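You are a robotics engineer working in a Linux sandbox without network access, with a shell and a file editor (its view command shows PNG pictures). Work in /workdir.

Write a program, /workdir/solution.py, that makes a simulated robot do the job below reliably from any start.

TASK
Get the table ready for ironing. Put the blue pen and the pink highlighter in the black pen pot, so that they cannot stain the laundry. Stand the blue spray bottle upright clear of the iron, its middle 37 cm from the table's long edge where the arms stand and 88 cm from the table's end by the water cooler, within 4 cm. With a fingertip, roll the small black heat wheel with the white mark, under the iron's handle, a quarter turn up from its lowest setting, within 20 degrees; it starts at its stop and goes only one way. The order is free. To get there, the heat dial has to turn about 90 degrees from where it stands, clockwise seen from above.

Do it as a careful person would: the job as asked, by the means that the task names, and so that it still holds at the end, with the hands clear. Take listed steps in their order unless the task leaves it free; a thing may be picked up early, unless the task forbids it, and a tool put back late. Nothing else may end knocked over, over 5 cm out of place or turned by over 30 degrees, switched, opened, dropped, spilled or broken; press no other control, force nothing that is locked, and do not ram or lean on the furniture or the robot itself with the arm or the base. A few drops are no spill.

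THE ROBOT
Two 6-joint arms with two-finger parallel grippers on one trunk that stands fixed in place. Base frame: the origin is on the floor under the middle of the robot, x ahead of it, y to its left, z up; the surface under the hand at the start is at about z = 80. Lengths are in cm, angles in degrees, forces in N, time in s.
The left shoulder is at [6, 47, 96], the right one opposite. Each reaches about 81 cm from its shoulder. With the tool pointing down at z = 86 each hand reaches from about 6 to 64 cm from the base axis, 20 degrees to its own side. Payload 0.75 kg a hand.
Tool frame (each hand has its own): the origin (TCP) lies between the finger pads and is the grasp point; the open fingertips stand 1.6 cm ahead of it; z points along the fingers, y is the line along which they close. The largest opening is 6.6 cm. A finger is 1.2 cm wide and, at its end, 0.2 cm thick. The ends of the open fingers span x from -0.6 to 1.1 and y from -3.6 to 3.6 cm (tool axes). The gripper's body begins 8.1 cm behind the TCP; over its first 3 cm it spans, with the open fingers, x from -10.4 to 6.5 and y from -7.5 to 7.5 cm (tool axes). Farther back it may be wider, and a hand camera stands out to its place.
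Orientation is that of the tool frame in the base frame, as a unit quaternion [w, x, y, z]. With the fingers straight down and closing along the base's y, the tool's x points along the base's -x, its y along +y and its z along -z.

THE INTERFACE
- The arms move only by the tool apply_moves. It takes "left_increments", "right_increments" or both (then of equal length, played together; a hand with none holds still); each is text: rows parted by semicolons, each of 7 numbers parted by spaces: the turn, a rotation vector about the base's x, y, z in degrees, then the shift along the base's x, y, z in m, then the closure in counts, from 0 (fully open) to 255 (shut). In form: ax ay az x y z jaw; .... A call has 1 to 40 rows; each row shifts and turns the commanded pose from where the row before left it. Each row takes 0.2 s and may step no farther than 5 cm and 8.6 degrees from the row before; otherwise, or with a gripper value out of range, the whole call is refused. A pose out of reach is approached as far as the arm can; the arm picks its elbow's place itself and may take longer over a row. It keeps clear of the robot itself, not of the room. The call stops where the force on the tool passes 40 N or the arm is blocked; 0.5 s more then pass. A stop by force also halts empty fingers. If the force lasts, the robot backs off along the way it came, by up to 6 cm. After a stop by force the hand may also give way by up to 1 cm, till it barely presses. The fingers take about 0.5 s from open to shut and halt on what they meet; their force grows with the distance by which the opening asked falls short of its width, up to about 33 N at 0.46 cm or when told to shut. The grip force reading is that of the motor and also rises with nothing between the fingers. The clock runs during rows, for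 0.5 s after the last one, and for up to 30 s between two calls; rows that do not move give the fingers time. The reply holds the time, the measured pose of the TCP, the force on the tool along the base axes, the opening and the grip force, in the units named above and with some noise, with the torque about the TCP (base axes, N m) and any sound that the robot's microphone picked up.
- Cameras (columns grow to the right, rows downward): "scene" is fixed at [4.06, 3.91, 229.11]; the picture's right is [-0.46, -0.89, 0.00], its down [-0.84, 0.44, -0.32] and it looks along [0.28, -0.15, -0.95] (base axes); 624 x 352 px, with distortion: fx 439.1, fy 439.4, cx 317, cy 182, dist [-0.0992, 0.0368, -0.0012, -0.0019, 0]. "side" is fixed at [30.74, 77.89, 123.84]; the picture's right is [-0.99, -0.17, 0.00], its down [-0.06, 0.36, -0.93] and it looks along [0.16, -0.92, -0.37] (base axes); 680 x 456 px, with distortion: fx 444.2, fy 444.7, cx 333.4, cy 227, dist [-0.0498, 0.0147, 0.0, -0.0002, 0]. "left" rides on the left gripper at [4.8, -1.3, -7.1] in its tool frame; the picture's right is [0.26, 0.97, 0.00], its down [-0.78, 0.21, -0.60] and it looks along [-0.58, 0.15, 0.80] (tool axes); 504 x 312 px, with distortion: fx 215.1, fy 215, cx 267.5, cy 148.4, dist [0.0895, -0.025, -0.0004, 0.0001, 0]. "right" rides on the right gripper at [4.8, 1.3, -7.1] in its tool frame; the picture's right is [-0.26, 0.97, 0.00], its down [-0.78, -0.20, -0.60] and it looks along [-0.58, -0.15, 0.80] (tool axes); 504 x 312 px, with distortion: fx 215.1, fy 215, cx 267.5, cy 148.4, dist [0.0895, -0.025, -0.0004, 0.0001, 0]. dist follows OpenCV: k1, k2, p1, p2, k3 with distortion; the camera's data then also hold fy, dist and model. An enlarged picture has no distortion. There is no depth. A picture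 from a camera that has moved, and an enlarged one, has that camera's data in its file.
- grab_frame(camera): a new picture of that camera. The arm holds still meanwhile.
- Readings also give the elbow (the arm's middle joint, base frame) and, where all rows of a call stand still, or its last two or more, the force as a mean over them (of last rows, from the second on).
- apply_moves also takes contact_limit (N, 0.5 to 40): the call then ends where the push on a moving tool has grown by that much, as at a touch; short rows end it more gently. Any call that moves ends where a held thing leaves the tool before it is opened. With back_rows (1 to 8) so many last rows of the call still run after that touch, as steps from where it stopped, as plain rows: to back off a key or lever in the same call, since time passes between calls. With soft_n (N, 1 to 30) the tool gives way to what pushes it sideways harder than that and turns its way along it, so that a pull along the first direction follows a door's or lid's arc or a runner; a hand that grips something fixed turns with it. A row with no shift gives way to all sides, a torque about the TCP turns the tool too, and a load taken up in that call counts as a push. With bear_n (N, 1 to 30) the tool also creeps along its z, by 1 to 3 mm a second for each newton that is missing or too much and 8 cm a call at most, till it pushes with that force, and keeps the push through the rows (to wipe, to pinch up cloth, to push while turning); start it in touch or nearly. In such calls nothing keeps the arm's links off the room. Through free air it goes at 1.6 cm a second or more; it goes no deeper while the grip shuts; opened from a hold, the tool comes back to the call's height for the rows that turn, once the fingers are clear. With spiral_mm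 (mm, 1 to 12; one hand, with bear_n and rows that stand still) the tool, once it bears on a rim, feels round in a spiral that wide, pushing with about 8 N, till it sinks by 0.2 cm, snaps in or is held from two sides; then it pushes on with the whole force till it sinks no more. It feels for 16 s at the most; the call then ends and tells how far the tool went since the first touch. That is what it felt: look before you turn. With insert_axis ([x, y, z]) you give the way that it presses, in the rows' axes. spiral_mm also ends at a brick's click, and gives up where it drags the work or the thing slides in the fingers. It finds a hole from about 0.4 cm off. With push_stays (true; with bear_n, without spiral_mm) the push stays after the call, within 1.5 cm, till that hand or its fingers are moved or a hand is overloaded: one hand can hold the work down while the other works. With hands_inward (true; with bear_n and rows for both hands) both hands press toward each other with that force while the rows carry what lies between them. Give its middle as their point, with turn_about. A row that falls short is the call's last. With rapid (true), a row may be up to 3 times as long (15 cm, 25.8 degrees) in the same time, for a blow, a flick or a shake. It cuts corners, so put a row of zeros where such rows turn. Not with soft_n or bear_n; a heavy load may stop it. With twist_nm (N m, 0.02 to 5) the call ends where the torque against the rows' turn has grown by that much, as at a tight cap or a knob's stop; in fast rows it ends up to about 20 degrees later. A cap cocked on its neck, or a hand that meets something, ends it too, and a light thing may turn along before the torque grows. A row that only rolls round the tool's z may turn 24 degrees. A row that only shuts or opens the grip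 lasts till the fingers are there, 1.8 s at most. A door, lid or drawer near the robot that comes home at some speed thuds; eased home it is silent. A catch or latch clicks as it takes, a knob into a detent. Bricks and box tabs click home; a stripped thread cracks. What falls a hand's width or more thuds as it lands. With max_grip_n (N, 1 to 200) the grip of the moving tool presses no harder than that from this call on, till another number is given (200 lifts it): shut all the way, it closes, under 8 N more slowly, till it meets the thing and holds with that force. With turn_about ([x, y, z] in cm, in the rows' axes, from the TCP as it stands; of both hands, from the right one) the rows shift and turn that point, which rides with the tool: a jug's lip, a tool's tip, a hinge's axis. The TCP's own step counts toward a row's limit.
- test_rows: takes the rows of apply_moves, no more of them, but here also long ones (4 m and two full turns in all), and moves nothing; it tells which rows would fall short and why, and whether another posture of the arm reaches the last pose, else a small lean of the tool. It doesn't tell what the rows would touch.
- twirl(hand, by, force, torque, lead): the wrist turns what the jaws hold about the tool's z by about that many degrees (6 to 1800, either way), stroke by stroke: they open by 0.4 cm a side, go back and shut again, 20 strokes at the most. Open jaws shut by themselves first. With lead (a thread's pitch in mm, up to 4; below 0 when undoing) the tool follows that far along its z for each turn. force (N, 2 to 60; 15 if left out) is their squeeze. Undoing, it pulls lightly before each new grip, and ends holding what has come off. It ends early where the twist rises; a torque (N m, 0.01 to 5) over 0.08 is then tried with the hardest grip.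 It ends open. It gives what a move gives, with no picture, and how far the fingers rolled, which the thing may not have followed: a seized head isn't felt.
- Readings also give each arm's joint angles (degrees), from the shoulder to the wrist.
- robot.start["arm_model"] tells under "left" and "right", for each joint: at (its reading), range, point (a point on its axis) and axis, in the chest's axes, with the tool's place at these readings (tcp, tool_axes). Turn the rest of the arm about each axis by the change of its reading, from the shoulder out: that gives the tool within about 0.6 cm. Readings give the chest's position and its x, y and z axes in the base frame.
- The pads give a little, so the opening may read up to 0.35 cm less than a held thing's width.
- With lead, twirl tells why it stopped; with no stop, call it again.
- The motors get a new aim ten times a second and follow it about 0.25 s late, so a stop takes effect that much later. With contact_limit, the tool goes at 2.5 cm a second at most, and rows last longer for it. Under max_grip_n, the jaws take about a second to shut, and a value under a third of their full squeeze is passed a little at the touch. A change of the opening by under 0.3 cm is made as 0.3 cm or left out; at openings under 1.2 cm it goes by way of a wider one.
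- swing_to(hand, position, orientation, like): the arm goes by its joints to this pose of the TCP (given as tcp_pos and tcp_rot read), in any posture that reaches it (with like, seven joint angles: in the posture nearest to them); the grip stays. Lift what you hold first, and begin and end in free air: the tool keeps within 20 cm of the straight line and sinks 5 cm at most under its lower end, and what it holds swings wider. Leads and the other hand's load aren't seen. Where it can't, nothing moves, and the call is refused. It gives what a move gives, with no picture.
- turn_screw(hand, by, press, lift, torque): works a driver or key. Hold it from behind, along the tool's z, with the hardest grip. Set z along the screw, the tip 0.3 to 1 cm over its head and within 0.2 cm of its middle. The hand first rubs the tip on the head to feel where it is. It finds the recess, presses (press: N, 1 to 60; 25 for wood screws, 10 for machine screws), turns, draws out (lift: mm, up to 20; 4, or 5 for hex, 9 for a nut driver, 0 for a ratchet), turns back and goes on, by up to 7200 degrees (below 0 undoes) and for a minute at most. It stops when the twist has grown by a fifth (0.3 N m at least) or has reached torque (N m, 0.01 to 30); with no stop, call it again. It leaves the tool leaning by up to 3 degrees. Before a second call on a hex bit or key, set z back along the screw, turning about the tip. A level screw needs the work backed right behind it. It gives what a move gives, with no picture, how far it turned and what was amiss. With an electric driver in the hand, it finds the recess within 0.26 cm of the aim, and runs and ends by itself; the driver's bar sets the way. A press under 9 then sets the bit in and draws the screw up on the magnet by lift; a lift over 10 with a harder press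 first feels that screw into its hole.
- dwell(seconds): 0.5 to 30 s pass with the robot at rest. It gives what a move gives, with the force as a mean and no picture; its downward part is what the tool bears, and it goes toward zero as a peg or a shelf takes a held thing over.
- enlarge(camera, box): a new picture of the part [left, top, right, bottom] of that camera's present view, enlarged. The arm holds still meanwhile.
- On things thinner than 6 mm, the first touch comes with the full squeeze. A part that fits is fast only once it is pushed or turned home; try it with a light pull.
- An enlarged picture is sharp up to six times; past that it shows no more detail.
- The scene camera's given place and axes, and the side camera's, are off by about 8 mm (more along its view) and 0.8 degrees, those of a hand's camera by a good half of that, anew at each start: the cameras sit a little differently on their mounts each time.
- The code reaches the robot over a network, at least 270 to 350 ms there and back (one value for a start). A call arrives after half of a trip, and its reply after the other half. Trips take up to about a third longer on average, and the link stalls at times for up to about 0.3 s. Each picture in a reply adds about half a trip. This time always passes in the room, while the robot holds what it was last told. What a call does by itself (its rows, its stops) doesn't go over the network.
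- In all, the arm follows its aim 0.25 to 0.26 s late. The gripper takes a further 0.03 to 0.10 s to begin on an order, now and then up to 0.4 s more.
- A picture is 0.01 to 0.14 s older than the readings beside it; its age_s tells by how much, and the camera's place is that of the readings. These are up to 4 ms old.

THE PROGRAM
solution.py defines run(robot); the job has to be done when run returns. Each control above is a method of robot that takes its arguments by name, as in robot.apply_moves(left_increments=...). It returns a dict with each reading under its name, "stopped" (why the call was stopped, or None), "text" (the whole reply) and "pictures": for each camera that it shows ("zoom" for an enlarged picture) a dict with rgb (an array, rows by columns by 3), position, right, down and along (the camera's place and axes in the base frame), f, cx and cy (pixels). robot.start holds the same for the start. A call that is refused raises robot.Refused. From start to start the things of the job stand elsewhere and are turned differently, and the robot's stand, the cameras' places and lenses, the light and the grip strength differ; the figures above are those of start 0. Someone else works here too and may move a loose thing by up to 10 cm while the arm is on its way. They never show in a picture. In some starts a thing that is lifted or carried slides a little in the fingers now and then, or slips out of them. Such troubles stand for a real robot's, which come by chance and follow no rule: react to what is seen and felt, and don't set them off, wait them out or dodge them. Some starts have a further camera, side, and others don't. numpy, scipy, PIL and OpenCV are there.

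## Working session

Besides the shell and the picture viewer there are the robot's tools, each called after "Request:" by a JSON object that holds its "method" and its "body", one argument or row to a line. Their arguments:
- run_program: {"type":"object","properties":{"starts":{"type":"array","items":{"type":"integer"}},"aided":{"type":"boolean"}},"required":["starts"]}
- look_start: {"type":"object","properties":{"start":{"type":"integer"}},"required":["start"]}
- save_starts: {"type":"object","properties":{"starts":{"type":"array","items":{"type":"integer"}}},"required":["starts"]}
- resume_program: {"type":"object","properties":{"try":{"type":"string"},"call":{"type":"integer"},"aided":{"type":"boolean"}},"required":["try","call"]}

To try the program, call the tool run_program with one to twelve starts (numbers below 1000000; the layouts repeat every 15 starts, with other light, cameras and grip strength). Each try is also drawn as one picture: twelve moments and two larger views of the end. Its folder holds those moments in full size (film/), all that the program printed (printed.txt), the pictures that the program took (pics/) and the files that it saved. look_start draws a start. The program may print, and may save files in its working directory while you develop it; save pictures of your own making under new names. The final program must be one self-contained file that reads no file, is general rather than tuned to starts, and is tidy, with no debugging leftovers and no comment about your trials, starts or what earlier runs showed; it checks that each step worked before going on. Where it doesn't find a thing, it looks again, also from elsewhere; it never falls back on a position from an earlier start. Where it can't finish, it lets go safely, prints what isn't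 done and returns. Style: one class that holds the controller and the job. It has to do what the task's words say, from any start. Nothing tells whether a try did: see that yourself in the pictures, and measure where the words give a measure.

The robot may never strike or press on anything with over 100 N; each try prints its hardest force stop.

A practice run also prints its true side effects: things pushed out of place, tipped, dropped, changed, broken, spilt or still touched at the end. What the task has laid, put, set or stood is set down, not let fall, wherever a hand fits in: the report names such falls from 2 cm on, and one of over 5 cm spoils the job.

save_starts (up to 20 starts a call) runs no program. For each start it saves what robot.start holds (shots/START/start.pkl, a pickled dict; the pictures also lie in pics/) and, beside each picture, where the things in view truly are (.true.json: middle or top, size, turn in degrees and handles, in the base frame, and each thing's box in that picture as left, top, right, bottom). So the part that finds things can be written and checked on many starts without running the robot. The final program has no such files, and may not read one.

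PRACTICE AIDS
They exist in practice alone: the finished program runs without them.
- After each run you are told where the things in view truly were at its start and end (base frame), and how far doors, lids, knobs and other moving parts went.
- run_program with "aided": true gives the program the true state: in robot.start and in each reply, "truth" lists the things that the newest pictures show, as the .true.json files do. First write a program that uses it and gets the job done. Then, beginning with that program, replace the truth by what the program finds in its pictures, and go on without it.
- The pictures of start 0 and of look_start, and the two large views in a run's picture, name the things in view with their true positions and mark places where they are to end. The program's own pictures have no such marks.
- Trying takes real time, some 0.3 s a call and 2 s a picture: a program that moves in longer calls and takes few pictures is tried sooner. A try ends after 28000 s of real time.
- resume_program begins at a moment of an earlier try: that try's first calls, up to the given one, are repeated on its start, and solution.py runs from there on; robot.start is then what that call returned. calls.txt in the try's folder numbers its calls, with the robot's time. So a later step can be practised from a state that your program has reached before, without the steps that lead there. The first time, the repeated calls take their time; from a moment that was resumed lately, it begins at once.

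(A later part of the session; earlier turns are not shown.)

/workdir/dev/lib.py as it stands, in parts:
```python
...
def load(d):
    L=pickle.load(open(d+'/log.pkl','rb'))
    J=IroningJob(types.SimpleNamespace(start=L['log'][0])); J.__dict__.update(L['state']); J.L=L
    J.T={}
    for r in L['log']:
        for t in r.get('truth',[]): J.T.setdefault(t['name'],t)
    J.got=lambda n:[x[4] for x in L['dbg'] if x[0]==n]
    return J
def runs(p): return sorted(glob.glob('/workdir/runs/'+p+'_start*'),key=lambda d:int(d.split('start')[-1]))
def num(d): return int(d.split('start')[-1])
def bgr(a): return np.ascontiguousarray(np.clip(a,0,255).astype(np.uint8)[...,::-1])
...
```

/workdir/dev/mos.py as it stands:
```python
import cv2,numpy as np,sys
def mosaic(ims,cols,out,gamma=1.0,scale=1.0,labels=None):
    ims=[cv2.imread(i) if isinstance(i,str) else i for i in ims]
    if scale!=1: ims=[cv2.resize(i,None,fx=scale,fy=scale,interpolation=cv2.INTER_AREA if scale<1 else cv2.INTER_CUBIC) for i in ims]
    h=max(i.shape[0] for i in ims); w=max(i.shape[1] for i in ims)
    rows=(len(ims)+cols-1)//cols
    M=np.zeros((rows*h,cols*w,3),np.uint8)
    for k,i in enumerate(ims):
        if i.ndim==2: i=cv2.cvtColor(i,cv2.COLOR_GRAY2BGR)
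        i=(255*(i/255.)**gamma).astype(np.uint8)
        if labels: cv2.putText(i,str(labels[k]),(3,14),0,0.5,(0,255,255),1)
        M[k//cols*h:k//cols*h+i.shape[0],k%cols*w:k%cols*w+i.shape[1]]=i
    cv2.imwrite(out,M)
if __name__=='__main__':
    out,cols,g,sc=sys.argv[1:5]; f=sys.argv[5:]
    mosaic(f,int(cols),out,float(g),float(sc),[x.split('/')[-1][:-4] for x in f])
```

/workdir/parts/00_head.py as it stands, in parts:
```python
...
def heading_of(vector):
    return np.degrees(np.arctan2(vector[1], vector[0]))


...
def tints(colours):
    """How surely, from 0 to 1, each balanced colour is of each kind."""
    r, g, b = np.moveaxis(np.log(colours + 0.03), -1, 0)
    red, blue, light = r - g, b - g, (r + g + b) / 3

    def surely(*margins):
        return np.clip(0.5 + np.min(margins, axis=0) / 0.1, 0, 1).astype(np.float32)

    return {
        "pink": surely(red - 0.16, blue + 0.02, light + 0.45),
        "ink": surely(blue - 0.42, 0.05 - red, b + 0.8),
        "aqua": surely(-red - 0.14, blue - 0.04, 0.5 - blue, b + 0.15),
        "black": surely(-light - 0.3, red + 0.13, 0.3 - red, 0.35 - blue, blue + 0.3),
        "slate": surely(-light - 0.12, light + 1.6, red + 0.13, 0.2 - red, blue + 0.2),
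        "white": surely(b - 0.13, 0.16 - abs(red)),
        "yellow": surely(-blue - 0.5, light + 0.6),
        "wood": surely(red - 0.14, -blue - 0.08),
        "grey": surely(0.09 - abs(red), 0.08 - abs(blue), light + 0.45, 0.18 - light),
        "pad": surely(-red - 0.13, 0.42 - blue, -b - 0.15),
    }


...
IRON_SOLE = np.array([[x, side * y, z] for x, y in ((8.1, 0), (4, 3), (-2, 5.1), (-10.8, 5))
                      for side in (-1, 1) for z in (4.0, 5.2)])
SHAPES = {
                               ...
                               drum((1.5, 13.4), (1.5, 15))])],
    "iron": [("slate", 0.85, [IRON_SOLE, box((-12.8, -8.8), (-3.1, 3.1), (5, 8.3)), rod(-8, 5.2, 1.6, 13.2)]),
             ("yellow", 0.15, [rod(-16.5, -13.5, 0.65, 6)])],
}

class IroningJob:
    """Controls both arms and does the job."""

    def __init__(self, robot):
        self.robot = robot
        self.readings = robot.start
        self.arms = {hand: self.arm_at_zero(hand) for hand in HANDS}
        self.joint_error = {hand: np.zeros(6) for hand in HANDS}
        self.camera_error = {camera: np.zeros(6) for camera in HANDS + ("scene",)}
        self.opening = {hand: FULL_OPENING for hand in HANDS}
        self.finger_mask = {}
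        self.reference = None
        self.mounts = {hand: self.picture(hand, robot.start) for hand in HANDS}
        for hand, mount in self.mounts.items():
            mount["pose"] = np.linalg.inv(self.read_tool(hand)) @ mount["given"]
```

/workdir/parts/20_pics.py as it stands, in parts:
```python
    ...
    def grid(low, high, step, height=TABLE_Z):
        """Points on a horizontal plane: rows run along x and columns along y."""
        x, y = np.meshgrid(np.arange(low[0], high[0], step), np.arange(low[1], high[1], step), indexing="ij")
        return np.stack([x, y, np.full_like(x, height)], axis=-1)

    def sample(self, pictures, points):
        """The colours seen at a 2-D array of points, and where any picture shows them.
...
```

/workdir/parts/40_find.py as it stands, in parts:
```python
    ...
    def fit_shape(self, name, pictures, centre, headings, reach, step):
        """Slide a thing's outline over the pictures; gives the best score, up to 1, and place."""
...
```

```bash
cd /workdir && cat parts/40_find.py parts/45_table.py; cat dev/rec.py dev/lib.py dev/e4.py
```

```text
    # --------------------------------------------------------- finding things

    @staticmethod
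    def outline(eye, solids, place, step, half):
        """The shadow that convex solids throw from the eye on the table, round their place."""
        shadow = np.zeros((2 * half + 1, 2 * half + 1), np.uint8)
        for solid in solids:
            rays = apply(place, solid) - eye
            cast = eye + rays * (TABLE_Z - eye[2]) / np.minimum(rays[:, 2:], -1.0)
            pixels = ((cast - place[:3, 3])[:, 1::-1] / step + half) * 16
            cv2.fillConvexPoly(shadow, cv2.convexHull(pixels.round().astype(np.int32)), 1, shift=4)
        return shadow.astype(np.float32)

    def fit_shape(self, name, pictures, centre, headings, reach, step):
        """Slide a thing's outline over the pictures; gives the best score, up to 1, and place."""
        eye = pictures[-1]["pose"][:3, 3]
        corners = np.vstack([solid for _, _, solids in SHAPES[name] for solid in solids])
        growth = (eye[2] - TABLE_Z) / (eye[2] - TABLE_Z - corners[:, 2].max())
        size = np.linalg.norm(corners[:, :2], axis=1).max() * growth + np.linalg.norm((centre - eye)[:2]) * (growth - 1)
        half, slide = int((size + 1.5) / step), int(reach / step)
        span = (half + slide) * step
        colours, seen = self.sample(pictures, self.grid(centre - span, centre + span + step / 2, step))
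        kinds = tints(colours)
        margin = cv2.getStructuringElement(cv2.MORPH_ELLIPSE, (2 * round(0.8 / step) + 1,) * 2)
        best = (-1.0, None)
        for heading in headings:
            place, score, hidden = pose(turn(heading * UP), centre), 0.0, 0.0
            for kind, weight, solids in reversed(SHAPES[name]):
                inside = self.outline(eye, solids, place, step, half)
                around = (cv2.dilate(inside, margin) - inside) * (1 - hidden)
                inside, hidden = inside * (1 - hidden), np.maximum(hidden, inside)
                template = inside / (inside.sum() + 1) - around / (around.sum() + 1)
                score = score + weight * cv2.matchTemplate((kinds[kind] - 0.5) * seen, template, cv2.TM_CCORR)
            cell = np.unravel_index(score.argmax(), score.shape)
            if score[cell] > best[0]:
                best = (score[cell], shifted(place, np.r_[(np.array(cell) - slide) * step, 0]))
        return best

    def find(self, name, pictures, area=WORK_AREA):
        """The score and place of the best match for a thing within an area."""
        eye = pictures[-1]["pose"][:3, 3]
        kind, _, solids = SHAPES[name][0]
        points = self.grid(*area, 0.3, TABLE_Z + np.vstack(solids)[:, 2].mean())
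        colours, seen = self.sample(pictures, points)
        shown = tints(colours)[kind] * seen
        blur = 3.0 + np.ptp(np.vstack(solids)[:, 1])
        blobs = ndimage.gaussian_filter(shown, blur) - ndimage.gaussian_filter(shown, 2 * blur)
        peaks = (blobs == ndimage.maximum_filter(blobs, 15)) & (blobs > 0.02)
        spots = points[peaks][np.argsort(-blobs[peaks])[:6]]
        headings = [0] if name == "pot" else range(0, 360, 9)
        fits = [self.fit_shape(name, pictures, np.r_[spot[:2], TABLE_Z], headings, 6.0, 0.25) for spot in spots]
        if not fits:
            return 0.0, None
        _, place = max(fits, key=lambda fit: fit[0])
        headings = [0] if name == "pot" else heading_of(place[:3, 0]) + np.r_[-6:7:1.5, 174:187:1.5]
        return self.fit_shape(name, pictures, place[:3, 3], headings, 1.6, 0.1)

    def find_long_edge(self, pictures):
        """A frame on the table's near edge, with x across the table and y along it, or None."""
        points = self.grid((10, -50), (42, 50), 0.1, 0.0)[:, ::10]
        best = (0.0, None)
        for heading in np.arange(-6, 6.1, 0.25):
            frame = pose(turn(heading * UP), TABLE_Z * UP)
            colours, seen = self.sample(pictures, apply(frame, points))
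            light = ndimage.gaussian_filter1d(np.log(colours.mean(axis=2) + 0.03), 1.0, axis=0)
            both = seen[4:] & seen[:-4]
            share = (np.tanh(np.abs(light[4:] - light[:-4]) / 0.1) * both).sum(axis=1) / (both.sum(axis=1) + 5)
            lines = np.flatnonzero((share > 0.4) & (share == ndimage.maximum_filter1d(share, 15)))
            if len(lines) and share[lines[-1]] + 0.2 * points[lines[-1], 0, 0] > best[0]:
                across = points[lines[-1] + 2, 0, 0]
                best = (share[lines[-1]] + 0.2 * points[lines[-1], 0, 0], frame @ pose(np.eye(3), [across, 0, 0]))
        return best[1]

    def find_end(self, picture, edge):
        """How far along its edge the table ends at the cooler's wooden stand, or None."""
        points = self.grid((20, 70), (42, 150), 0.2, 0.0)
        colours, seen = self.sample([picture], apply(edge, points))
        wood = ndimage.binary_opening((tints(colours)["wood"] > 0.5) & seen, np.ones((3, 8)))
        first = wood.argmax(axis=1)
        ends = [points[row, column, 1] for row, column in enumerate(first) if column > 10 and seen[row, column - 10:column].all()]
        return np.median(ends) if len(ends) > 20 else None

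    def find_mark(self, picture, centre, heading):
        """The wheel's middle and its mark's heading, given rough values of both, or None."""
        points = self.grid(centre - 4.5, centre + 4.5, 0.04, centre[2])
        colours, seen = self.sample([picture], points)
        light = np.log(colours.mean(axis=2) + 0.05) * seen
        ridge = cv2.morphologyEx(light, cv2.MORPH_TOPHAT, cv2.getStructuringElement(cv2.MORPH_ELLIPSE, (19, 19)))
        labels, count = ndimage.label((ridge > 0.45) & (ridge > 0.62 * ndimage.maximum_filter(ridge, 25)) & seen)
        best = (0.0, None)
        for label in range(1, count + 1):
            spots = points[labels == label]
            if len(spots) < 60:
                continue
            spreads, axes = np.linalg.eigh(np.cov(spots[:, :2].T))
            width, length = np.sqrt(12 * spreads)
            found = heading + wrap(2 * (heading_of(axes[:, 1]) - heading)) / 2
            middle = spots.mean(axis=0) - MARK_RADIUS * level(found)
            score = ridge[labels == label].mean()
            if 0.9 < length < 1.8 and width < 0.5 and np.linalg.norm(middle - centre) < 2.5 and score > best[0]:
                best = (score, (middle, found))
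        return best[1]


# ======================= development recorder =======================
import pickle, time, traceback
np.set_printoptions(precision=2, suppress=True, linewidth=220)
DBG = []
def say(*a):
    with open('dbg.txt', 'a') as f: print(*a, file=f)
def brief(v):
    if isinstance(v, np.ndarray) and v.shape == (4, 4):
        z = v[:3, 2]; h = heading_of(z) if abs(z[2]) < .9998 else heading_of(-v[:3, 0]); p = np.degrees(np.arcsin(np.clip(-z[2], -1, 1)))
        r = heading_of((aim(h, p).T @ v[:3, :3])[:, 0])
        return '<%.2f %.2f %.2f h%.0f p%.1f r%.0f>' % (*v[:3, 3], h, p, r)
    if isinstance(v, np.ndarray): return str(v) if v.size <= 12 else 'arr%s' % (v.shape,)
    if isinstance(v, dict): return 'pic:' + v['camera'] if 'rgb' in v else '{' + ', '.join('%s:%s' % (k, brief(x)) for k, x in v.items()) + '}'
    if isinstance(v, (list, tuple)): return '[' + ', '.join(brief(x) for x in v[:5]) + (' ..%d' % len(v) if len(v) > 5 else '') + ']'
    if isinstance(v, float): return '%.2f' % v
    return str(v)[:60]
class Rec:
    def __init__(s, robot): s.r = robot; s.start = robot.start; s.Refused = robot.Refused; s.log = [dict(robot.start, call='start', args={})]; s.job = None; s.n = 0
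    def __getattr__(s, name):
        def f(**kw):
            r = getattr(s.r, name)(**kw); s.n += 1
            d = dict(r, call=name, args=kw); d['pictures'] = {c: {k: v for k, v in p.items()} for c, p in r.get('pictures', {}).items()}
            s.log.append(d)
            if name == 'apply_moves':
                for h in HANDS:
                    if h + '_increments' in kw:
                        j = s.job; old = j.readings; j.readings = r; T = j.tool(h); j.readings = old
                        say('      #%d t%.0f %s rows%d' % (s.n, r['time'], h[0], kw[h + '_increments'].count(';') + 1), brief(T), 'F', np.round(r[h + '_wrist_force']).astype(int), 'w', r[h + '_gripper_width'], round(r[h + '_grasp_force']), 'q', np.round(r[h + '_joint angles'])[JOINTS].astype(int), ('STOP ' + str(r['stopped'])) if r['stopped'] else '', r.get('sound', r.get('sounds', '')))
            else: say('      #%d' % s.n, name, kw)
            return r
        return f
TRACE = {}
def trace(name, keep=False):
    inner = getattr(IroningJob, name, None)
    if inner is None: return
    def f(self, *a, **k):
        t = time.process_time()
        if not keep: say('>', name, *[brief(x) for x in a], brief(k) if k else '')
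        r = inner(self, *a, **k)
        if keep:
            say('=', name, *[brief(x) for x in a], '->', brief(r), '%.1fs' % (time.process_time() - t)); DBG.append((name, self.robot.n, a, k, r))
        return r
    setattr(IroningJob, name, f)
def run(robot):
    rec = Rec(robot); job = IroningJob(rec); rec.job = job
    try: experiment(job)
    except Exception: say(traceback.format_exc()); print(traceback.format_exc()[-600:])
    finally: pickle.dump(dict(log=rec.log, dbg=DBG, state={k: v for k, v in job.__dict__.items() if k != 'robot'}), open('log.pkl', 'wb'))
import sys,pickle,time,types,glob,json,os; sys.path.insert(0,'/workdir/dev')
exec(''.join(open(f).read() for f in sorted(glob.glob('/workdir/parts/*.py'))))
from mos import mosaic
np.set_printoptions(precision=2,suppress=True,linewidth=220)
def load(d):
    L=pickle.load(open(d+'/log.pkl','rb'))
    J=IroningJob(types.SimpleNamespace(start=L['log'][0])); J.__dict__.update(L['state']); J.L=L
    J.T={}
    for r in L['log']:
        for t in r.get('truth',[]): J.T.setdefault(t['name'],t)
    J.got=lambda n:[x[4] for x in L['dbg'] if x[0]==n]
    return J
def runs(p): return sorted(glob.glob('/workdir/runs/'+p+'_start*'),key=lambda d:int(d.split('start')[-1]))
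def num(d): return int(d.split('start')[-1])
def bgr(a): return np.ascontiguousarray(np.clip(a,0,255).astype(np.uint8)[...,::-1])
def dots(im,px,col=(0,0,255),r=2,k=1):
    for p in np.reshape(px,(-1,2)): cv2.circle(im,tuple(int(round(v)) for v in (p+.5)*k-.5),r,col,-1)
for n in ('settle','travel'): trace(n)
for n in ('calibrate','find_fingertips','survey'): trace(n,True)
def experiment(j):
    j.survey(); say(j.joint_error,j.camera_error)
    T={t['name']:t for t in j.robot.start['truth']}
    ex=[]
    for p in ((60,-55,104,25,-160),(52,-55,106,75,0)):
        j.travel('left',j.posture('left',*p)); ex.append(('end',j.look('left')))
    plain=j.look('scene')
    for h,n in(('left','pen'),('right','highlighter')):
        if n not in T: continue
        c=np.array(T[n]['centre']); a=heading_of(c-j.shoulder(h)); yaw=a+(T[n]['yaw']-a+90)%180-90
        for z,back in ((106,-6),(94,-2)):
            P=pose(aim(yaw,90),[*(c+back*level(yaw))[:2],z+ (10 if z<100 and min(np.linalg.norm(c[:2]-T[k]['centre'][:2]) for k in('blue spray bottle','pen pot') if k in T)<15 else 0)])
            if j.inverse(h,P) is None: continue
            if z>100: j.travel(h,P)
            else: j.settle(h,P)
            ex.append((n,j.look(h)))
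        j.move(h,shifted(j.tool(h),[0,0,110-j.tool(h)[2,3]])); j.park(h)
    for h,p in(('left',(55,40,104,20,0)),('right',(55,40,104,20,0))):
        P=j.posture(h,*p); j.travel(h,shifted(P,[0,0,4])); j.settle(h,shifted(P,[0,0,2]))
        ex.append(('tips',j.zoom('scene',j.project(plain,P[:3,3]),5),j.tool(h))); j.park(h)
    h='right'; W=np.array(T['packing table']['top'])+[-15,-38,6.5]; a=heading_of(W-j.shoulder(h)); R=aim(a,38,165)
    j.grip(h,0)
    j.travel(h,pose(R,W-12*level(a)+20*UP))
    for back in(12,7,4):
        j.settle(h,pose(R,W-R[:,2]*(back+1.6))); ex.append(('wheel',j.look(h),j.tool(h)))
    DBG.append(('extra',0,(),{},ex))
```

View /workdir/start0/pics/000_scene.png

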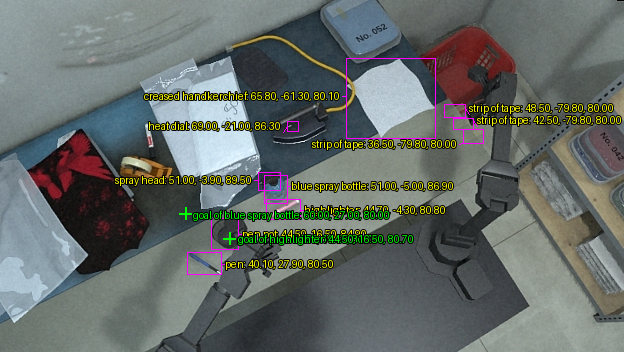

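View /workdir/start0/pics/000_side.png

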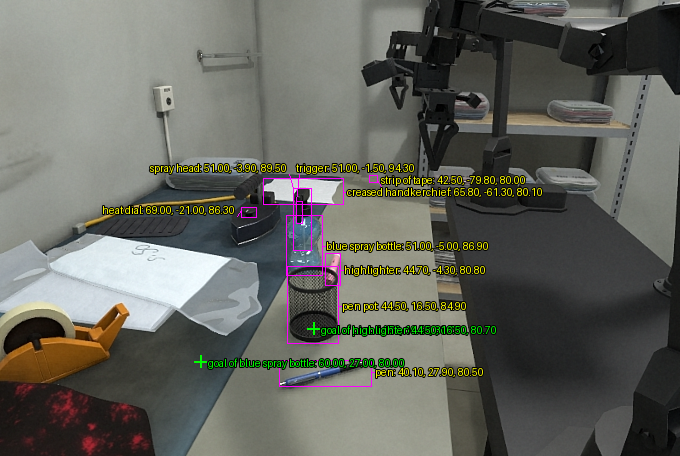

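```bash
cd /workdir && cat dev/t7.py dev/t8.py dev/mos.py; ls runs/007_start0 runs/007_start0/* | head -80; ls v; python - <<'E'
import sys; sys.path.insert(0,'dev')
from lib import *
J=load('runs/007_start0')
for k,t in J.T.items(): print(t)
E
```

```text
exec(open('/workdir/dev/lib.py').read())
N={'pen':'pen','highlighter':'highlighter','pot':'pen pot','bottle':'blue spray bottle','iron':'heat dial'}
for d in runs('007'):
    J=load(d); ov,views=J.got('survey')[0]; ex=J.got('extra')[0]; out='%2d'%num(d); t=time.time(); F={}
    for n,tn in N.items():
        s,P=J.find(n,ov); F[n]=P; T=J.T[tn]; yaw={'bottle':90,'iron':90,'pot':0}.get(n,T.get('yaw'))
        out+=' | %s %.2f %5.1f %5.1f %4.0f'%(n[:3],s,*(P[:2,3]-T['centre'][:2]),wrap(heading_of(P[:3,0])-yaw))
    out+=' %.1fs'%(time.time()-t)
    for e in ex:
        if e[0] in N:
            c=F[e[0]][:2,3]; s,P=J.find(e[0],[e[1]],(c-16,c+16)); out+=' | %.2f'%s+('' if P is None else ' %4.1f %4.1f %2.0f'%(*(P[:2,3]-c),wrap(heading_of(P[:3,0])-heading_of(F[e[0]][:3,0]))))
    print(out)
exec(open('/workdir/dev/lib.py').read())
ims=[]
for d in runs('007'):
    J=load(d); ov,views=J.got('survey')[0]; ex=J.got('extra')[0]; o=np.array(J.T['packing table']['top'])-[84,17,80]; t=time.time()
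    E=J.find_long_edge(ov); ends=[J.find_end(e[1],E) for e in ex if e[0]=='end']
    g=apply(E,[37,ends[0]-88,0])
    out='%2d edge %.2f h %.2f ends %s goal err %s %.1fs'%(num(d),E[0,3]-o[0],heading_of(E[:3,0]),[None if e is None else round(e-o[1],1) for e in ends],g-o-[60,27,80],time.time()-t)
    s,I=J.find('iron',ov); w=np.array(J.T['heat dial']['handles'][0]); out+=' iron %.2f %s %.0f'%(s,I[:2,3]-w[:2],heading_of(I[:3,0]))
    s,H=J.find('highlighter',ov); out+=' hl %.0f'%wrap(heading_of(H[:3,0])-J.T['highlighter']['yaw'])
    for e in ex:
        if e[0]=='wheel':
            m=J.find_mark(e[1],I[:3,3]+6.5*UP,heading_of(I[:3,0])); out+=' | '+('None' if m is None else '%s %.0f'%(m[0][:2]-w[:2],m[1]))
            if m and num(d)<6:
                c=m[0]; im=bgr(J.sample([e[1]],J.grid(c-3,c+3,.025,86.5))[0]*250); cv2.circle(im,(120,120),70,(0,0,255)); cv2.circle(im,(120,120),1,(0,0,255)); ims.append(im[::-1,::-1])
    print(out)
mosaic(ims,6,'v/a.png')
import cv2,numpy as np,sys
def mosaic(ims,cols,out,gamma=1.0,scale=1.0,labels=None):
    ims=[cv2.imread(i) if isinstance(i,str) else i for i in ims]
    if scale!=1: ims=[cv2.resize(i,None,fx=scale,fy=scale,interpolation=cv2.INTER_AREA if scale<1 else cv2.INTER_CUBIC) for i in ims]
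    h=max(i.shape[0] for i in ims); w=max(i.shape[1] for i in ims)
    rows=(len(ims)+cols-1)//cols
    M=np.zeros((rows*h,cols*w,3),np.uint8)
    for k,i in enumerate(ims):
        if i.ndim==2: i=cv2.cvtColor(i,cv2.COLOR_GRAY2BGR)
        i=(255*(i/255.)**gamma).astype(np.uint8)
        if labels: cv2.putText(i,str(labels[k]),(3,14),0,0.5,(0,255,255),1)
        M[k//cols*h:k//cols*h+i.shape[0],k%cols*w:k%cols*w+i.shape[1]]=i
    cv2.imwrite(out,M)
if __name__=='__main__':
    out,cols,g,sc=sys.argv[1:5]; f=sys.argv[5:]
    mosaic(f,int(cols),out,float(g),float(sc),[x.split('/')[-1][:-4] for x in f])
runs/007_start0/calls.txt
runs/007_start0/dbg.txt
runs/007_start0/film.png
runs/007_start0/log.pkl
runs/007_start0/printed.txt
runs/007_start0/solution.py

runs/007_start0:
calls.txt
dbg.txt
film
film.png
log.pkl
pics
printed.txt
solution.py

runs/007_start0/film:
00_0s.png
01_7s.png
02_20s.png
03_34s.png
04_54s.png
05_73s.png
06_85s.png
07_112s.png
08_119s.png
09_137s.png
10_159s.png
11_172s.png

runs/007_start0/pics:
000_left.json
000_left.png
000_right.json
000_right.png
000_scene.json
000_scene.png
000_side.json
000_side.png
004_scene.json
004_scene.png
005_zoom.json
005_zoom.png
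006_zoom.json
006_zoom.png
007_zoom.json
007_zoom.png
008_zoom.json
008_zoom.png
009_zoom.json
009_zoom.png
012_left.json
012_left.png
014_left.json
014_left.png
017_left.json
017_left.png
021_left.json
021_left.png
024_left.json
024_left.png
026_left.json
026_left.png
031_right.json
031_right.png
034_right.json
034_right.png
036_right.json
036_right.png
040_right.json
040_right.png
043_right.json
043_right.png
045_right.json
045_right.png
051_left.json
051_left.png
054_left.json
054_left.png
a.png
b.png
c.png
cal.pkl
ortho.png
sc0.png
sc12.png
sc16.png
sc4.png
sc8.png
{'name': 'heat dial', 'centre': [69.0, -21.0, 86.3], 'handles': [[69.0, -21.0, 86.5]], 'moves': 'turns', 'axis': [0.0, 0.0, -1.0], 'pivot': [69.0, -21.0, 85.2], 'now': 0.0, 'shut_open': [0.0, 210.0]}
{'name': 'pen', 'centre': [40.1, 27.9, 80.5], 'size': [14.2, 1.2, 1.0], 'yaw': -149.0, 'tilt': 0, 'foot_top_z': [80.0, 81.0]}
{'name': 'pen pot', 'centre': [44.5, 16.5, 84.9], 'size': [8.0, 8.0, 9.8], 'yaw': 171.0, 'tilt': 0, 'foot_top_z': [80.0, 89.8]}
{'name': 'highlighter', 'centre': [44.7, -4.3, 80.8], 'size': [12.2, 1.7, 1.7], 'yaw': 91.0, 'tilt': 0, 'foot_top_z': [80.0, 81.7]}
{'name': 'blue spray bottle', 'centre': [51.0, -5.0, 86.9], 'size': [7.6, 7.6, 13.8], 'yaw': -90.0, 'tilt': 0, 'foot_top_z': [80.0, 93.8]}
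{'name': 'packing table', 'top': [84.0, 17.0, 80.0], 'size': [192.0, 59.0], 'yaw': -90.0}
{'name': 'strip of tape', 'centre': [36.5, -79.8, 80.0], 'size': [9.0, 2.4, 0.0], 'yaw': -90.0, 'tilt': 0, 'foot_top_z': [79.9, 80.0]}
{'name': 'trigger', 'centre': [51.0, -1.5, 94.3], 'handles': [[51.0, -0.9, 93.5]], 'moves': 'turns', 'axis': [-1.0, 0.0, 0.0], 'pivot': [51.0, -2.1, 96.3], 'now': -0.0, 'shut_open': [0.0, 20.0]}
{'name': 'spray head', 'centre': [51.0, -3.9, 89.5], 'size': [7.2, 3.1, 17.2], 'yaw': -90.0, 'tilt': 0, 'foot_top_z': [80.9, 98.1]}
{'name': 'creased handkerchief', 'centre': [65.8, -61.3, 80.1], 'corners': [[78.2, -73.1, 80.1], [77.3, -48.2, 80.1], [51.8, -48.6, 80.1], [52.7, -73.4, 80.2]], 'top_z': 80.4, 'own_corners': [[51.8, -48.6, 80.1], [52.7, -73.4, 80.2], [78.2, -73.1, 80.1], [77.3, -48.2, 80.1]], 'lies_open': 1.0}
{'name': 'roll of tape', 'centre': [81.4, 34.7, 86.2], 'size': [10.2, 10.2, 6.0], 'yaw': -127.0, 'tilt': 90, 'foot_top_z': [81.1, 91.3]}
{'name': 'orange tape dispenser', 'centre': [79.7, 32.7, 83.4], 'size': [20.3, 7.1, 6.8], 'yaw': -130.0, 'tilt': 0, 'foot_top_z': [80.0, 86.8]}
{'name': 'marker cap', 'centre': [86.4, 28.7, 80.9], 'size': [1.8, 1.9, 4.0], 'yaw': 78.0, 'tilt': 90, 'foot_top_z': [79.8, 82.0]}
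{'name': 'pack of wide bags', 'centre': [93.1, 11.2, 80.7], 'corners': [[114.5, -0.3, 84.2], [114.7, 22.2, 84.1], [70.3, 22.8, 80.5], [69.8, 0.2, 80.4]], 'top_z': 84.5, 'own_corners': [[70.3, 22.8, 80.5], [69.8, 0.2, 80.4], [114.5, -0.3, 84.2], [114.7, 22.2, 84.1]], 'lies_open': 1.0}
{'name': 'pack of narrow bags', 'centre': [83.8, 1.9, 80.9], 'corners': [[112.3, -0.7, 80.6], [58.3, 21.2, 80.2], [61.5, -4.1, 80.8], [111.0, -13.9, 80.4]], 'top_z': 81.7, 'own_corners': [[58.3, 21.2, 80.2], [61.5, -4.1, 80.8], [111.0, -13.9, 80.4], [112.3, -0.7, 80.6]], 'lies_open': 1.0}
{'name': 'marker', 'centre': [91.7, 27.6, 80.9], 'size': [1.7, 1.7, 13.0], 'yaw': 78.0, 'tilt': 90, 'foot_top_z': [79.8, 81.9]}
{'name': 'black iron', 'centre': [69.0, -23.4, 87.0], 'size': [21.7, 11.1, 14.0], 'yaw': 90.0, 'tilt': 0, 'foot_top_z': [80.0, 94.0], 'handles': [[69.0, -22.5, 92.5]]}
{'name': 'yellow iron cord', 'centre': [91.8, -38.4, 81.0], 'corners': [[112.1, -30.7, 80.6], [113.9, -16.5, 81.1], [69.0, -34.2, 85.0], [73.5, -49.3, 80.8]], 'top_z': 85.0}
{'name': 'iron rest', 'centre': [99.2, -21.0, 80.4], 'size': [23.0, 14.7, 0.8], 'yaw': 14.0, 'tilt': 0, 'foot_top_z': [80.0, 80.8]}
```

```bash
cd /workdir && ls shots; cat summ.py; python - <<'E'
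import json,glob,numpy as np,pickle
for s in range(15):
    T={}
    for f in glob.glob(f'shots/{s}/pics/*.true.json')+glob.glob(f'shots/{s}/*.true.json'):
        d=json.load(open(f))
        for t in (d if isinstance(d,list) else d.get('things',d.get('truth',[]))): T.setdefault(t['name'],t)
    st=pickle.load(open(f'shots/{s}/start.pkl','rb'))
    g=lambda n:(T[n]['centre'][:2],T[n].get('yaw')) if n in T else None
    print(s,T['packing table']['top'][:2],'pen',g('pen'),'hl',g('highlighter'),'pot',g('pen pot'),'bot',g('blue spray bottle'),'whl',g('heat dial'),st['chest position'],st['arm_model']['left']['point'][1],list(st['pictures']))
E
```

```text
0
1
10
100
101
102
103
104
105
106
107
108
109
11
110
111
112
113
114
115
116
117
118
119
12
13
14
15
16
17
18
19
2
3
4
5
6
7
8
9
import json,pickle,glob,sys
import numpy as np
for s in sorted(int(x.split('/')[1]) for x in glob.glob('shots/*')):
    T={}
    for f in glob.glob(f'shots/{s}/pics/*.true.json'):
        for t in json.load(open(f))['things']: T.setdefault(t['name'],t)
    st=pickle.load(open(f'shots/{s}/start.pkl','rb'))
    print(s, list(st['pictures']), st['pictures']['scene']['position'], st['pictures']['scene']['rgb'].shape, 'side',st['pictures'].get('side',{}).get('position'), st['left_tcp_pos'], st['right_tcp_pos'], st['chest position'])
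    for n in ['packing table','heat dial','pen','highlighter','pen pot','blue spray bottle','spray head']:
        t=T.get(n)
        if t: print('    ',n, t.get('centre',t.get('top')), t.get('size'), t.get('yaw'), t.get('tilt'), t.get('now',''))
    print('     others',[n for n in T if n not in ['packing table','heat dial','pen','highlighter','pen pot','blue spray bottle','spray head']])
0 [84.0, 17.0] pen ([40.1, 27.9], -149.0) hl ([44.7, -4.3], 91.0) pot ([44.5, 16.5], 171.0) bot ([51.0, -5.0], -90.0) whl ([69.0, -21.0], None) [-0.0, -0.01, 96.0] [6.0, 47.0, 0.0] ['scene', 'right', 'left', 'side']
1 [84.0, 7.0] pen ([38.6, 15.6], -73.0) hl ([33.5, -22.8], 52.0) pot ([46.0, -3.5], 37.0) bot ([51.0, -15.0], -90.0) whl ([69.0, -31.0], None) [-0.0, 0.0, 95.98] [6.0, 47.0, 0.0] ['scene', 'right', 'left', 'side']
2 [84.0, 17.0] pen ([48.3, 34.1], 100.0) hl ([31.9, -21.3], -103.0) pot ([42.4, 8.4], 173.0) bot ([51.0, -5.0], -90.0) whl ([69.0, -21.0], None) [0.01, -0.0, 95.99] [6.0, 47.0, 0.0] ['scene', 'right', 'left', 'side']
3 [84.0, 17.0] pen ([48.5, 29.4], 98.0) hl ([42.8, -30.4], 5.0) pot ([45.2, 15.0], -173.0) bot ([51.0, -5.0], -90.0) whl ([69.0, -21.0], None) [-0.01, 0.01, 95.99] [6.0, 47.0, 0.0] ['scene', 'right', 'left', 'side']
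4 [84.0, 17.0] pen ([33.5, 23.2], 124.0) hl ([36.4, -15.0], 23.0) pot ([43.5, 7.8], 118.0) bot ([51.0, -5.0], -90.0) whl ([69.0, -21.0], None) [0.0, 0.02, 96.02] [6.0, 47.0, 0.0] ['scene', 'right', 'left', 'side']
5 [89.0, 12.0] pen ([37.7, 16.8], 22.0) hl ([40.7, -25.3], 51.0) pot ([48.1, 4.1], -78.0) bot ([56.0, -10.0], -90.0) whl ([74.0, -26.0], None) [0.0, 0.0, 96.01] [6.0, 47.0, 0.0] ['scene', 'right', 'left', 'side']
6 [89.0, 17.0] pen ([42.1, 24.8], -168.0) hl ([41.6, -9.4], 13.0) pot ([42.8, 14.1], 65.0) bot ([56.0, -5.0], -90.0) whl ([74.0, -21.0], None) [0.0, 0.01, 96.01] [6.0, 47.0, 0.0] ['scene', 'right', 'left', 'side']
7 [84.0, 7.0] pen ([37.8, 14.4], -5.0) hl ([53.3, -31.8], 97.0) pot ([44.2, -3.4], -83.0) bot ([51.0, -15.0], -90.0) whl ([69.0, -31.0], None) [-0.03, -0.0, 95.99] [6.0, 47.0, 0.0] ['scene', 'right', 'left', 'side']
8 [84.0, 17.0] pen ([49.9, 32.4], -43.0) hl ([42.5, -32.4], -176.0) pot ([40.9, 12.8], -137.0) bot ([51.0, -5.0], -90.0) whl ([69.0, -21.0], None) [0.01, -0.01, 96.0] [6.0, 47.0, 0.0] ['scene', 'right', 'left', 'side']
9 [89.0, 17.0] pen ([47.2, 36.9], 42.0) hl ([41.7, -26.9], -30.0) pot ([46.6, 2.4], 5.0) bot ([56.0, -5.0], -90.0) whl ([74.0, -21.0], None) [-0.0, -0.0, 96.0] [6.0, 47.0, 0.0] ['scene', 'right', 'left', 'side']
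10 [84.0, 22.0] pen ([41.4, 21.9], -171.0) hl ([41.1, -22.3], 35.0) pot ([40.6, 5.6], 172.0) bot ([51.0, 0.0], -90.0) whl ([69.0, -16.0], None) [0.01, -0.01, 96.0] [6.0, 47.0, 0.0] ['scene', 'right', 'left', 'side']
11 [84.0, 12.0] pen ([44.6, 19.0], -6.0) hl ([34.0, -20.4], 111.0) pot ([48.6, 9.2], 148.0) bot ([51.0, -10.0], -90.0) whl ([69.0, -26.0], None) [-0.0, 0.01, 95.99] [6.0, 47.0, 0.0] ['scene', 'right', 'left', 'side']
12 [84.0, 22.0] pen ([43.8, 39.8], -98.0) hl ([35.6, -17.6], 159.0) pot ([43.7, 17.8], -73.0) bot ([51.0, 0.0], -90.0) whl ([69.0, -16.0], None) [0.0, 0.0, 96.01] [6.0, 47.0, 0.0] ['scene', 'right', 'left', 'side']
13 [89.0, 17.0] pen ([49.8, 29.6], 44.0) hl ([46.6, -14.7], -153.0) pot ([45.0, 10.2], -14.0) bot ([56.0, -5.0], -90.0) whl ([74.0, -21.0], None) [-0.01, 0.01, 95.99] [6.0, 47.0, 0.0] ['scene', 'right', 'left', 'side']
14 [84.0, 17.0] pen ([49.6, 26.9], 89.0) hl ([34.7, -25.6], -42.0) pot ([46.2, 12.7], 161.0) bot ([51.0, -5.0], -90.0) whl ([69.0, -21.0], None) [0.01, -0.0, 96.01] [6.0, 47.0, 0.0] ['scene', 'right', 'left', 'side']
```

```bash
cd /workdir && tail -60 runs/007_start0/dbg.txt | cut -c1-220; cat runs/007_start0/printed.txt | tail -30 | cut -c1-300
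```

```text
      #38 t86 r rows3 <28.67 -62.79 112.27 h155 p87.5 r-170> F [12 -7  7] w 6.59 0 q [-34 -13  92   0 103   0]  
= find_fingertips left [pic:left, pic:left, pic:left, pic:left, pic:left ..6] -> [[206.12  87.88]
 [341.88 121.62]] 0.7s
= find_fingertips right [pic:right, pic:right, pic:right, pic:right, pic:right ..6] -> [[187.12 108.62]
 [351.88  66.12]] 0.5s
= calibrate [pic:scene, pic:scene, pic:scene, pic:scene, pic:scene ..6] {left:[pic:left, pic:left, pic:left, pic:left, pic:left ..6], right:[pic:right, pic:right, pic:right, pic:right, pic:right ..6]} -> 0.21 12.1s
= survey -> [[pic:scene, pic:scene, pic:scene, pic:scene, pic:scene ..6], {left:[pic:left, pic:left, pic:left, pic:left, pic:left ..6], right:[pic:right, pic:right, pic:right, pic:right, pic:right ..6]}] 12.6s
{'left': array([ 1.24,  0.72, -0.87, -1.99, -0.84,  1.33]), 'right': array([-0.47,  0.46, -0.69,  0.26,  1.83,  1.99])} {'left': array([ 0.25,  0.13,  0.06, -0.35,  0.45, -0.59]), 'right': array([-0.04, -0.16, -0.05,  0.
> travel left <40.42 96.14 104.00 h55 p25.0 r160> 
      #39 t105 l rows27 <40.43 95.84 104.10 h55 p26.7 r160> F [2 3 7] w 6.59 0 q [ -56   15   95    4    8 -164]  
      #40 grab_frame {'camera': 'left'}
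> travel left <35.84 89.58 106.00 h55 p75.0 r-0> 
      #41 t112 l rows28 <35.71 89.65 105.62 h55 p76.3 r0> F [-11 -17 -10] w 6.59 0 q [-56  23  60   2  85  -2]  
      #42 grab_frame {'camera': 'left'}
      #43 grab_frame {'camera': 'scene'}
> travel left <34.96 24.81 106.00 h31 p90.0 r-0> 
      #44 t119 l rows30 <35.59 24.77 105.47 h114 p88.6 r83> F [ 13 -10   5] w 6.59 0 q [36  2 88  1 92 67]  
      #45 grab_frame {'camera': 'left'}
> settle left <38.39 26.87 104.00 h31 p90.0 r-0> 
      #46 t121 l rows2 <37.74 26.91 104.76 h31 p89.4 r-0> F [ 6 -4  8] w 6.59 0 q [31  2 90  2 88 62]  
      #47 t122 l rows1 <38.27 26.97 104.33 h31 p89.1 r-0> F [ 3 -2  7] w 6.59 0 q [30  3 90  2 88 62]  
      #48 t123 l rows1 <38.33 27.00 103.56 h31 p89.3 r-0> F [-13   7  -8] w 6.59 0 q [30  4 90  2 88 61]  
      #49 t124 l rows1 <38.46 26.92 103.73 h31 p89.6 r0> F [-11   8  -8] w 6.59 0 q [30  4 90  2 88 62]  
      #50 t125 l rows1 <38.49 26.88 103.86 h31 p89.6 r-0> F [-7  5 -7] w 6.59 0 q [30  4 89  2 88 62]  
      #51 grab_frame {'camera': 'left'}
      #52 t127 l rows4 <38.25 26.76 110.36 h31 p89.6 r0> F [-12   8 -10] w 6.59 0 q [ 31   4  77   2 100  62]  
> travel left <28.13 62.48 112.00 h35 p90.0 r0> 
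      #53 t130 l rows12 <28.98 62.44 112.10 h35 p89.1 r-0> F [10  7  7] w 6.59 0 q [-36 -15  94   3 102  -1]  
      #54 t132 r rows2 <28.05 -62.63 109.89 h146 p85.4 r-177> F [13 -8  9] w 6.59 0 q [-35 -14  98   0  99   0]  
> travel right <28.11 -62.50 112.00 h-35 p90.0 r-0> 
      #55 t133 r rows1 <27.77 -62.42 111.25 h-36 p88.9 r-0> F [ 0  0 -6] w 6.59 0 q [-35 -16  98   0  98  -2]  
> travel left <48.14 11.64 108.00 h-40 p20.0 r0> 
      #56 t137 l rows19 <48.07 12.56 108.30 h-39 p20.4 r-0> F [ 0 -2  7] w 6.59 0 q [ 38   2 108  -9   1  10]  
> settle left <48.14 11.64 106.00 h-40 p20.0 r0> 
      #57 t139 l rows2 <48.16 11.54 106.04 h-40 p20.1 r0> F [ 3 -1  7] w 6.59 0 q [ 39   5 109   2  -3  -2]  
      #58 enlarge {'camera': 'scene', 'box': [160, 168, 285, 238]}
> travel left <28.13 62.48 112.00 h35 p90.0 r0> 
      #59 t144 l rows19 <28.36 62.41 111.00 h-128 p88.8 r-163> F [ 1 -1 -9] w 6.59 0 q [-36 -16  98   2 101  -1]  
> travel right <48.12 -11.66 108.00 h40 p20.0 r-0> 
      #60 t149 r rows23 <48.11 -11.56 108.87 h40 p18.8 r-0> F [2 1 8] w 6.59 0 q [ 41   3 107   2  -3  -5]  
> settle right <48.12 -11.66 106.00 h40 p20.0 r-0> 
      #61 t150 r rows2 <47.99 -11.41 106.13 h40 p19.8 r-0> F [1 2 8] w 6.59 0 q [ 41   5 109  -1  -6  -2]  
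      #62 t151 r rows1 <48.10 -11.55 105.98 h40 p19.8 r0> F [0 2 6] w 6.59 0 q [ 41   5 110   0  -7  -2]  
      #63 enlarge {'camera': 'scene', 'box': [230, 133, 355, 203]}
> travel right <28.11 -62.50 112.00 h-35 p90.0 r-0> 
      #64 t156 r rows19 <28.48 -62.82 111.01 h158 p88.3 r-168> F [ 2  1 -9] w 6.59 0 q [-34 -15  96  -1  98  -2]  
      #65 t159 r rows5 <28.35 -62.93 111.20 h157 p88.2 r-168> F [ 2  1 -8] w 0.0 25 q [-35 -15  96  -1  99  -2]  
> travel right <57.91 -25.58 106.50 h22 p38.0 r165> 
      #66 t163 r rows19 <57.50 -25.85 106.53 h21 p41.4 r164> F [-14  -7  -3] w 0.0 26 q [ 23  10  90  -2  30 164]  
> settle right <59.09 -25.09 94.87 h22 p38.0 r165> 
      #67 t165 r rows6 <59.32 -24.59 95.47 h23 p37.2 r165> F [3 2 6] w 0.0 26 q [ 23  19 100  -2   6 165]  
      #68 t166 r rows1 <59.22 -24.95 94.94 h23 p37.5 r165> F [3 2 5] w 0.0 26 q [ 23  19 101   3   5 159]  
      #69 grab_frame {'camera': 'right'}
> settle right <62.74 -23.59 91.79 h22 p38.0 r165> 
      #70 t168 r rows3 <62.32 -24.10 91.23 h22 p38.8 r165> F [-17  -9   2] w 0.0 26 q [ 23  28  94  -4   5 167]  
      #71 t169 r rows1 <62.80 -23.62 91.78 h22 p37.9 r165> F [-18  -7   1] w 0.0 26 q [ 23  29  92  -1   6 164]  
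      #72 grab_frame {'camera': 'right'}
> settle right <64.92 -22.68 89.95 h22 p38.0 r165> 
      #73 t171 r rows2 <64.76 -22.59 89.94 h23 p38.2 r165> F [-19  -7   1] w 0.0 26 q [ 23  34  86   1   6 162]  
      #74 grab_frame {'camera': 'right'}
```

```bash
cd /workdir && cat > dev/t9.py <<'E'
exec(open('/workdir/dev/lib.py').read())
ims=[]
for d in runs('007'):
    if num(d) not in (7,0,5,10,12,3): continue
    J=load(d); ov,views=J.got('survey')[0]; w=np.array(J.T['heat dial']['centre'])
    P=J.grid(w[:2]-[10,20],w[:2]+[14,13],.1); c,s=J.sample(ov,P); k=tints(c)
    ims+= [bgr(c*170)[::-1,::-1].copy(), bgr(np.stack([k['slate'],k['pad'],k['yellow']],-1)*255)[::-1,::-1].copy()]
    print(num(d),J.fit_shape('iron',ov,np.r_[w[:2],80],range(80,100,2),2,.1)[0])
mosaic(ims,4,'v/a.png')
E
python dev/t9.py
```

```text
0 0.6636668
3 0.5089166
5 0.5567935
7 0.41539916
10 0.65848786
12 0.50593394
```

View /workdir/v/a.png

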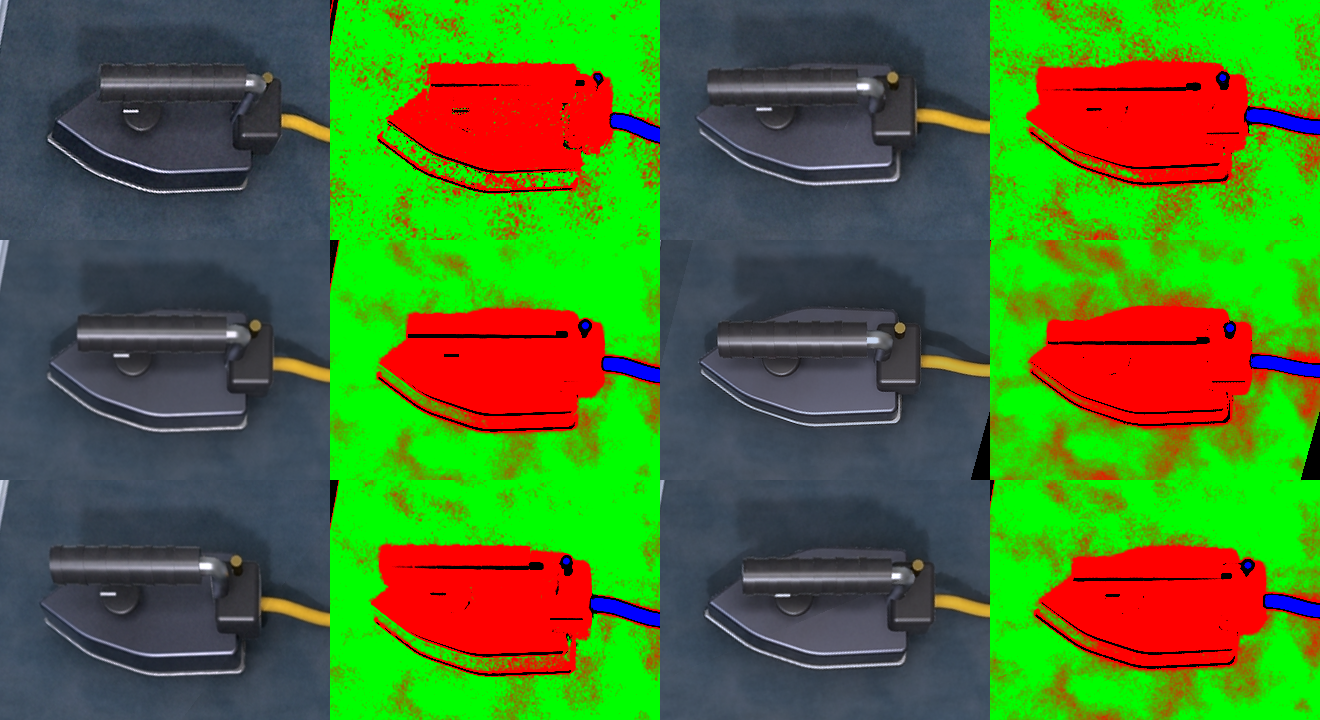

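```bash
cd /workdir && cat > dev/t10.py <<'E'
exec(open('/workdir/dev/lib.py').read())
src=open('/workdir/parts/00_head.py').read()
Js=[load(d) for d in runs('007')]
for thr,lo,w in ((0.13,4.0,.15),(0.09,4.0,.15),(0.09,2.0,.15),(0.09,0.5,.15),(0.09,0.5,.3)):
    s=src[:src.index('class IroningJob')].replace('light + 1.6, red + 0.13','light + 1.6, red + %g'%thr).replace('(4.0, 5.2)','(%g, 5.2)'%lo).replace('("slate", 0.85','("slate", %g'%(1-w)).replace('("yellow", 0.15','("yellow", %g'%w)
    exec(s); out=[]
    for J in Js:
        ov,views=J.got('survey')[0]; c=np.array(J.T['heat dial']['centre']); p=np.array(J.T['pen pot']['centre'])
        sc,P=J.fit_shape('iron',ov,np.r_[c[:2],80],range(80,100,2),2,.1)
        f,_=J.fit_shape('iron',ov,np.r_[p[:2],80],range(0,360,9),8,.25)
        out.append([sc,f,*(P[:2,3]-c[:2]),heading_of(P[:3,0])-90])
    out=np.array(out); print(thr,lo,w,'min',out.min(0),'max',out.max(0),'mean',out.mean(0))
E
python dev/t10.py
```

```text
0.13 4.0 0.15 min [ 0.42  0.35 -0.7  -0.7  -4.  ] max [ 0.66  0.45  1.2   0.1  -2.  ] mean [ 0.55  0.41  0.3  -0.29 -2.67]
0.09 4.0 0.15 min [ 0.61  0.35 -0.7  -0.6  -4.  ] max [ 0.75  0.45  1.2   0.2  -2.  ] mean [ 0.68  0.41  0.21 -0.25 -2.17]
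0.09 2.0 0.15 min [ 0.66  0.35 -0.4  -0.8  -6.  ] max [ 0.74  0.44  1.2   0.   -2.  ] mean [ 0.7   0.41  0.38 -0.42 -3.33]
0.09 0.5 0.15 min [ 0.68  0.34 -0.8  -0.8  -6.  ] max [ 0.74  0.44  0.8   0.3  -2.  ] mean [ 0.71  0.4   0.29 -0.35 -2.83]
0.09 0.5 0.3 min [ 0.67  0.28 -0.8  -0.9  -8.  ] max [ 0.73  0.36  1.6   0.3  -2.  ] mean [ 0.69  0.33  0.38 -0.34 -3.33]
```

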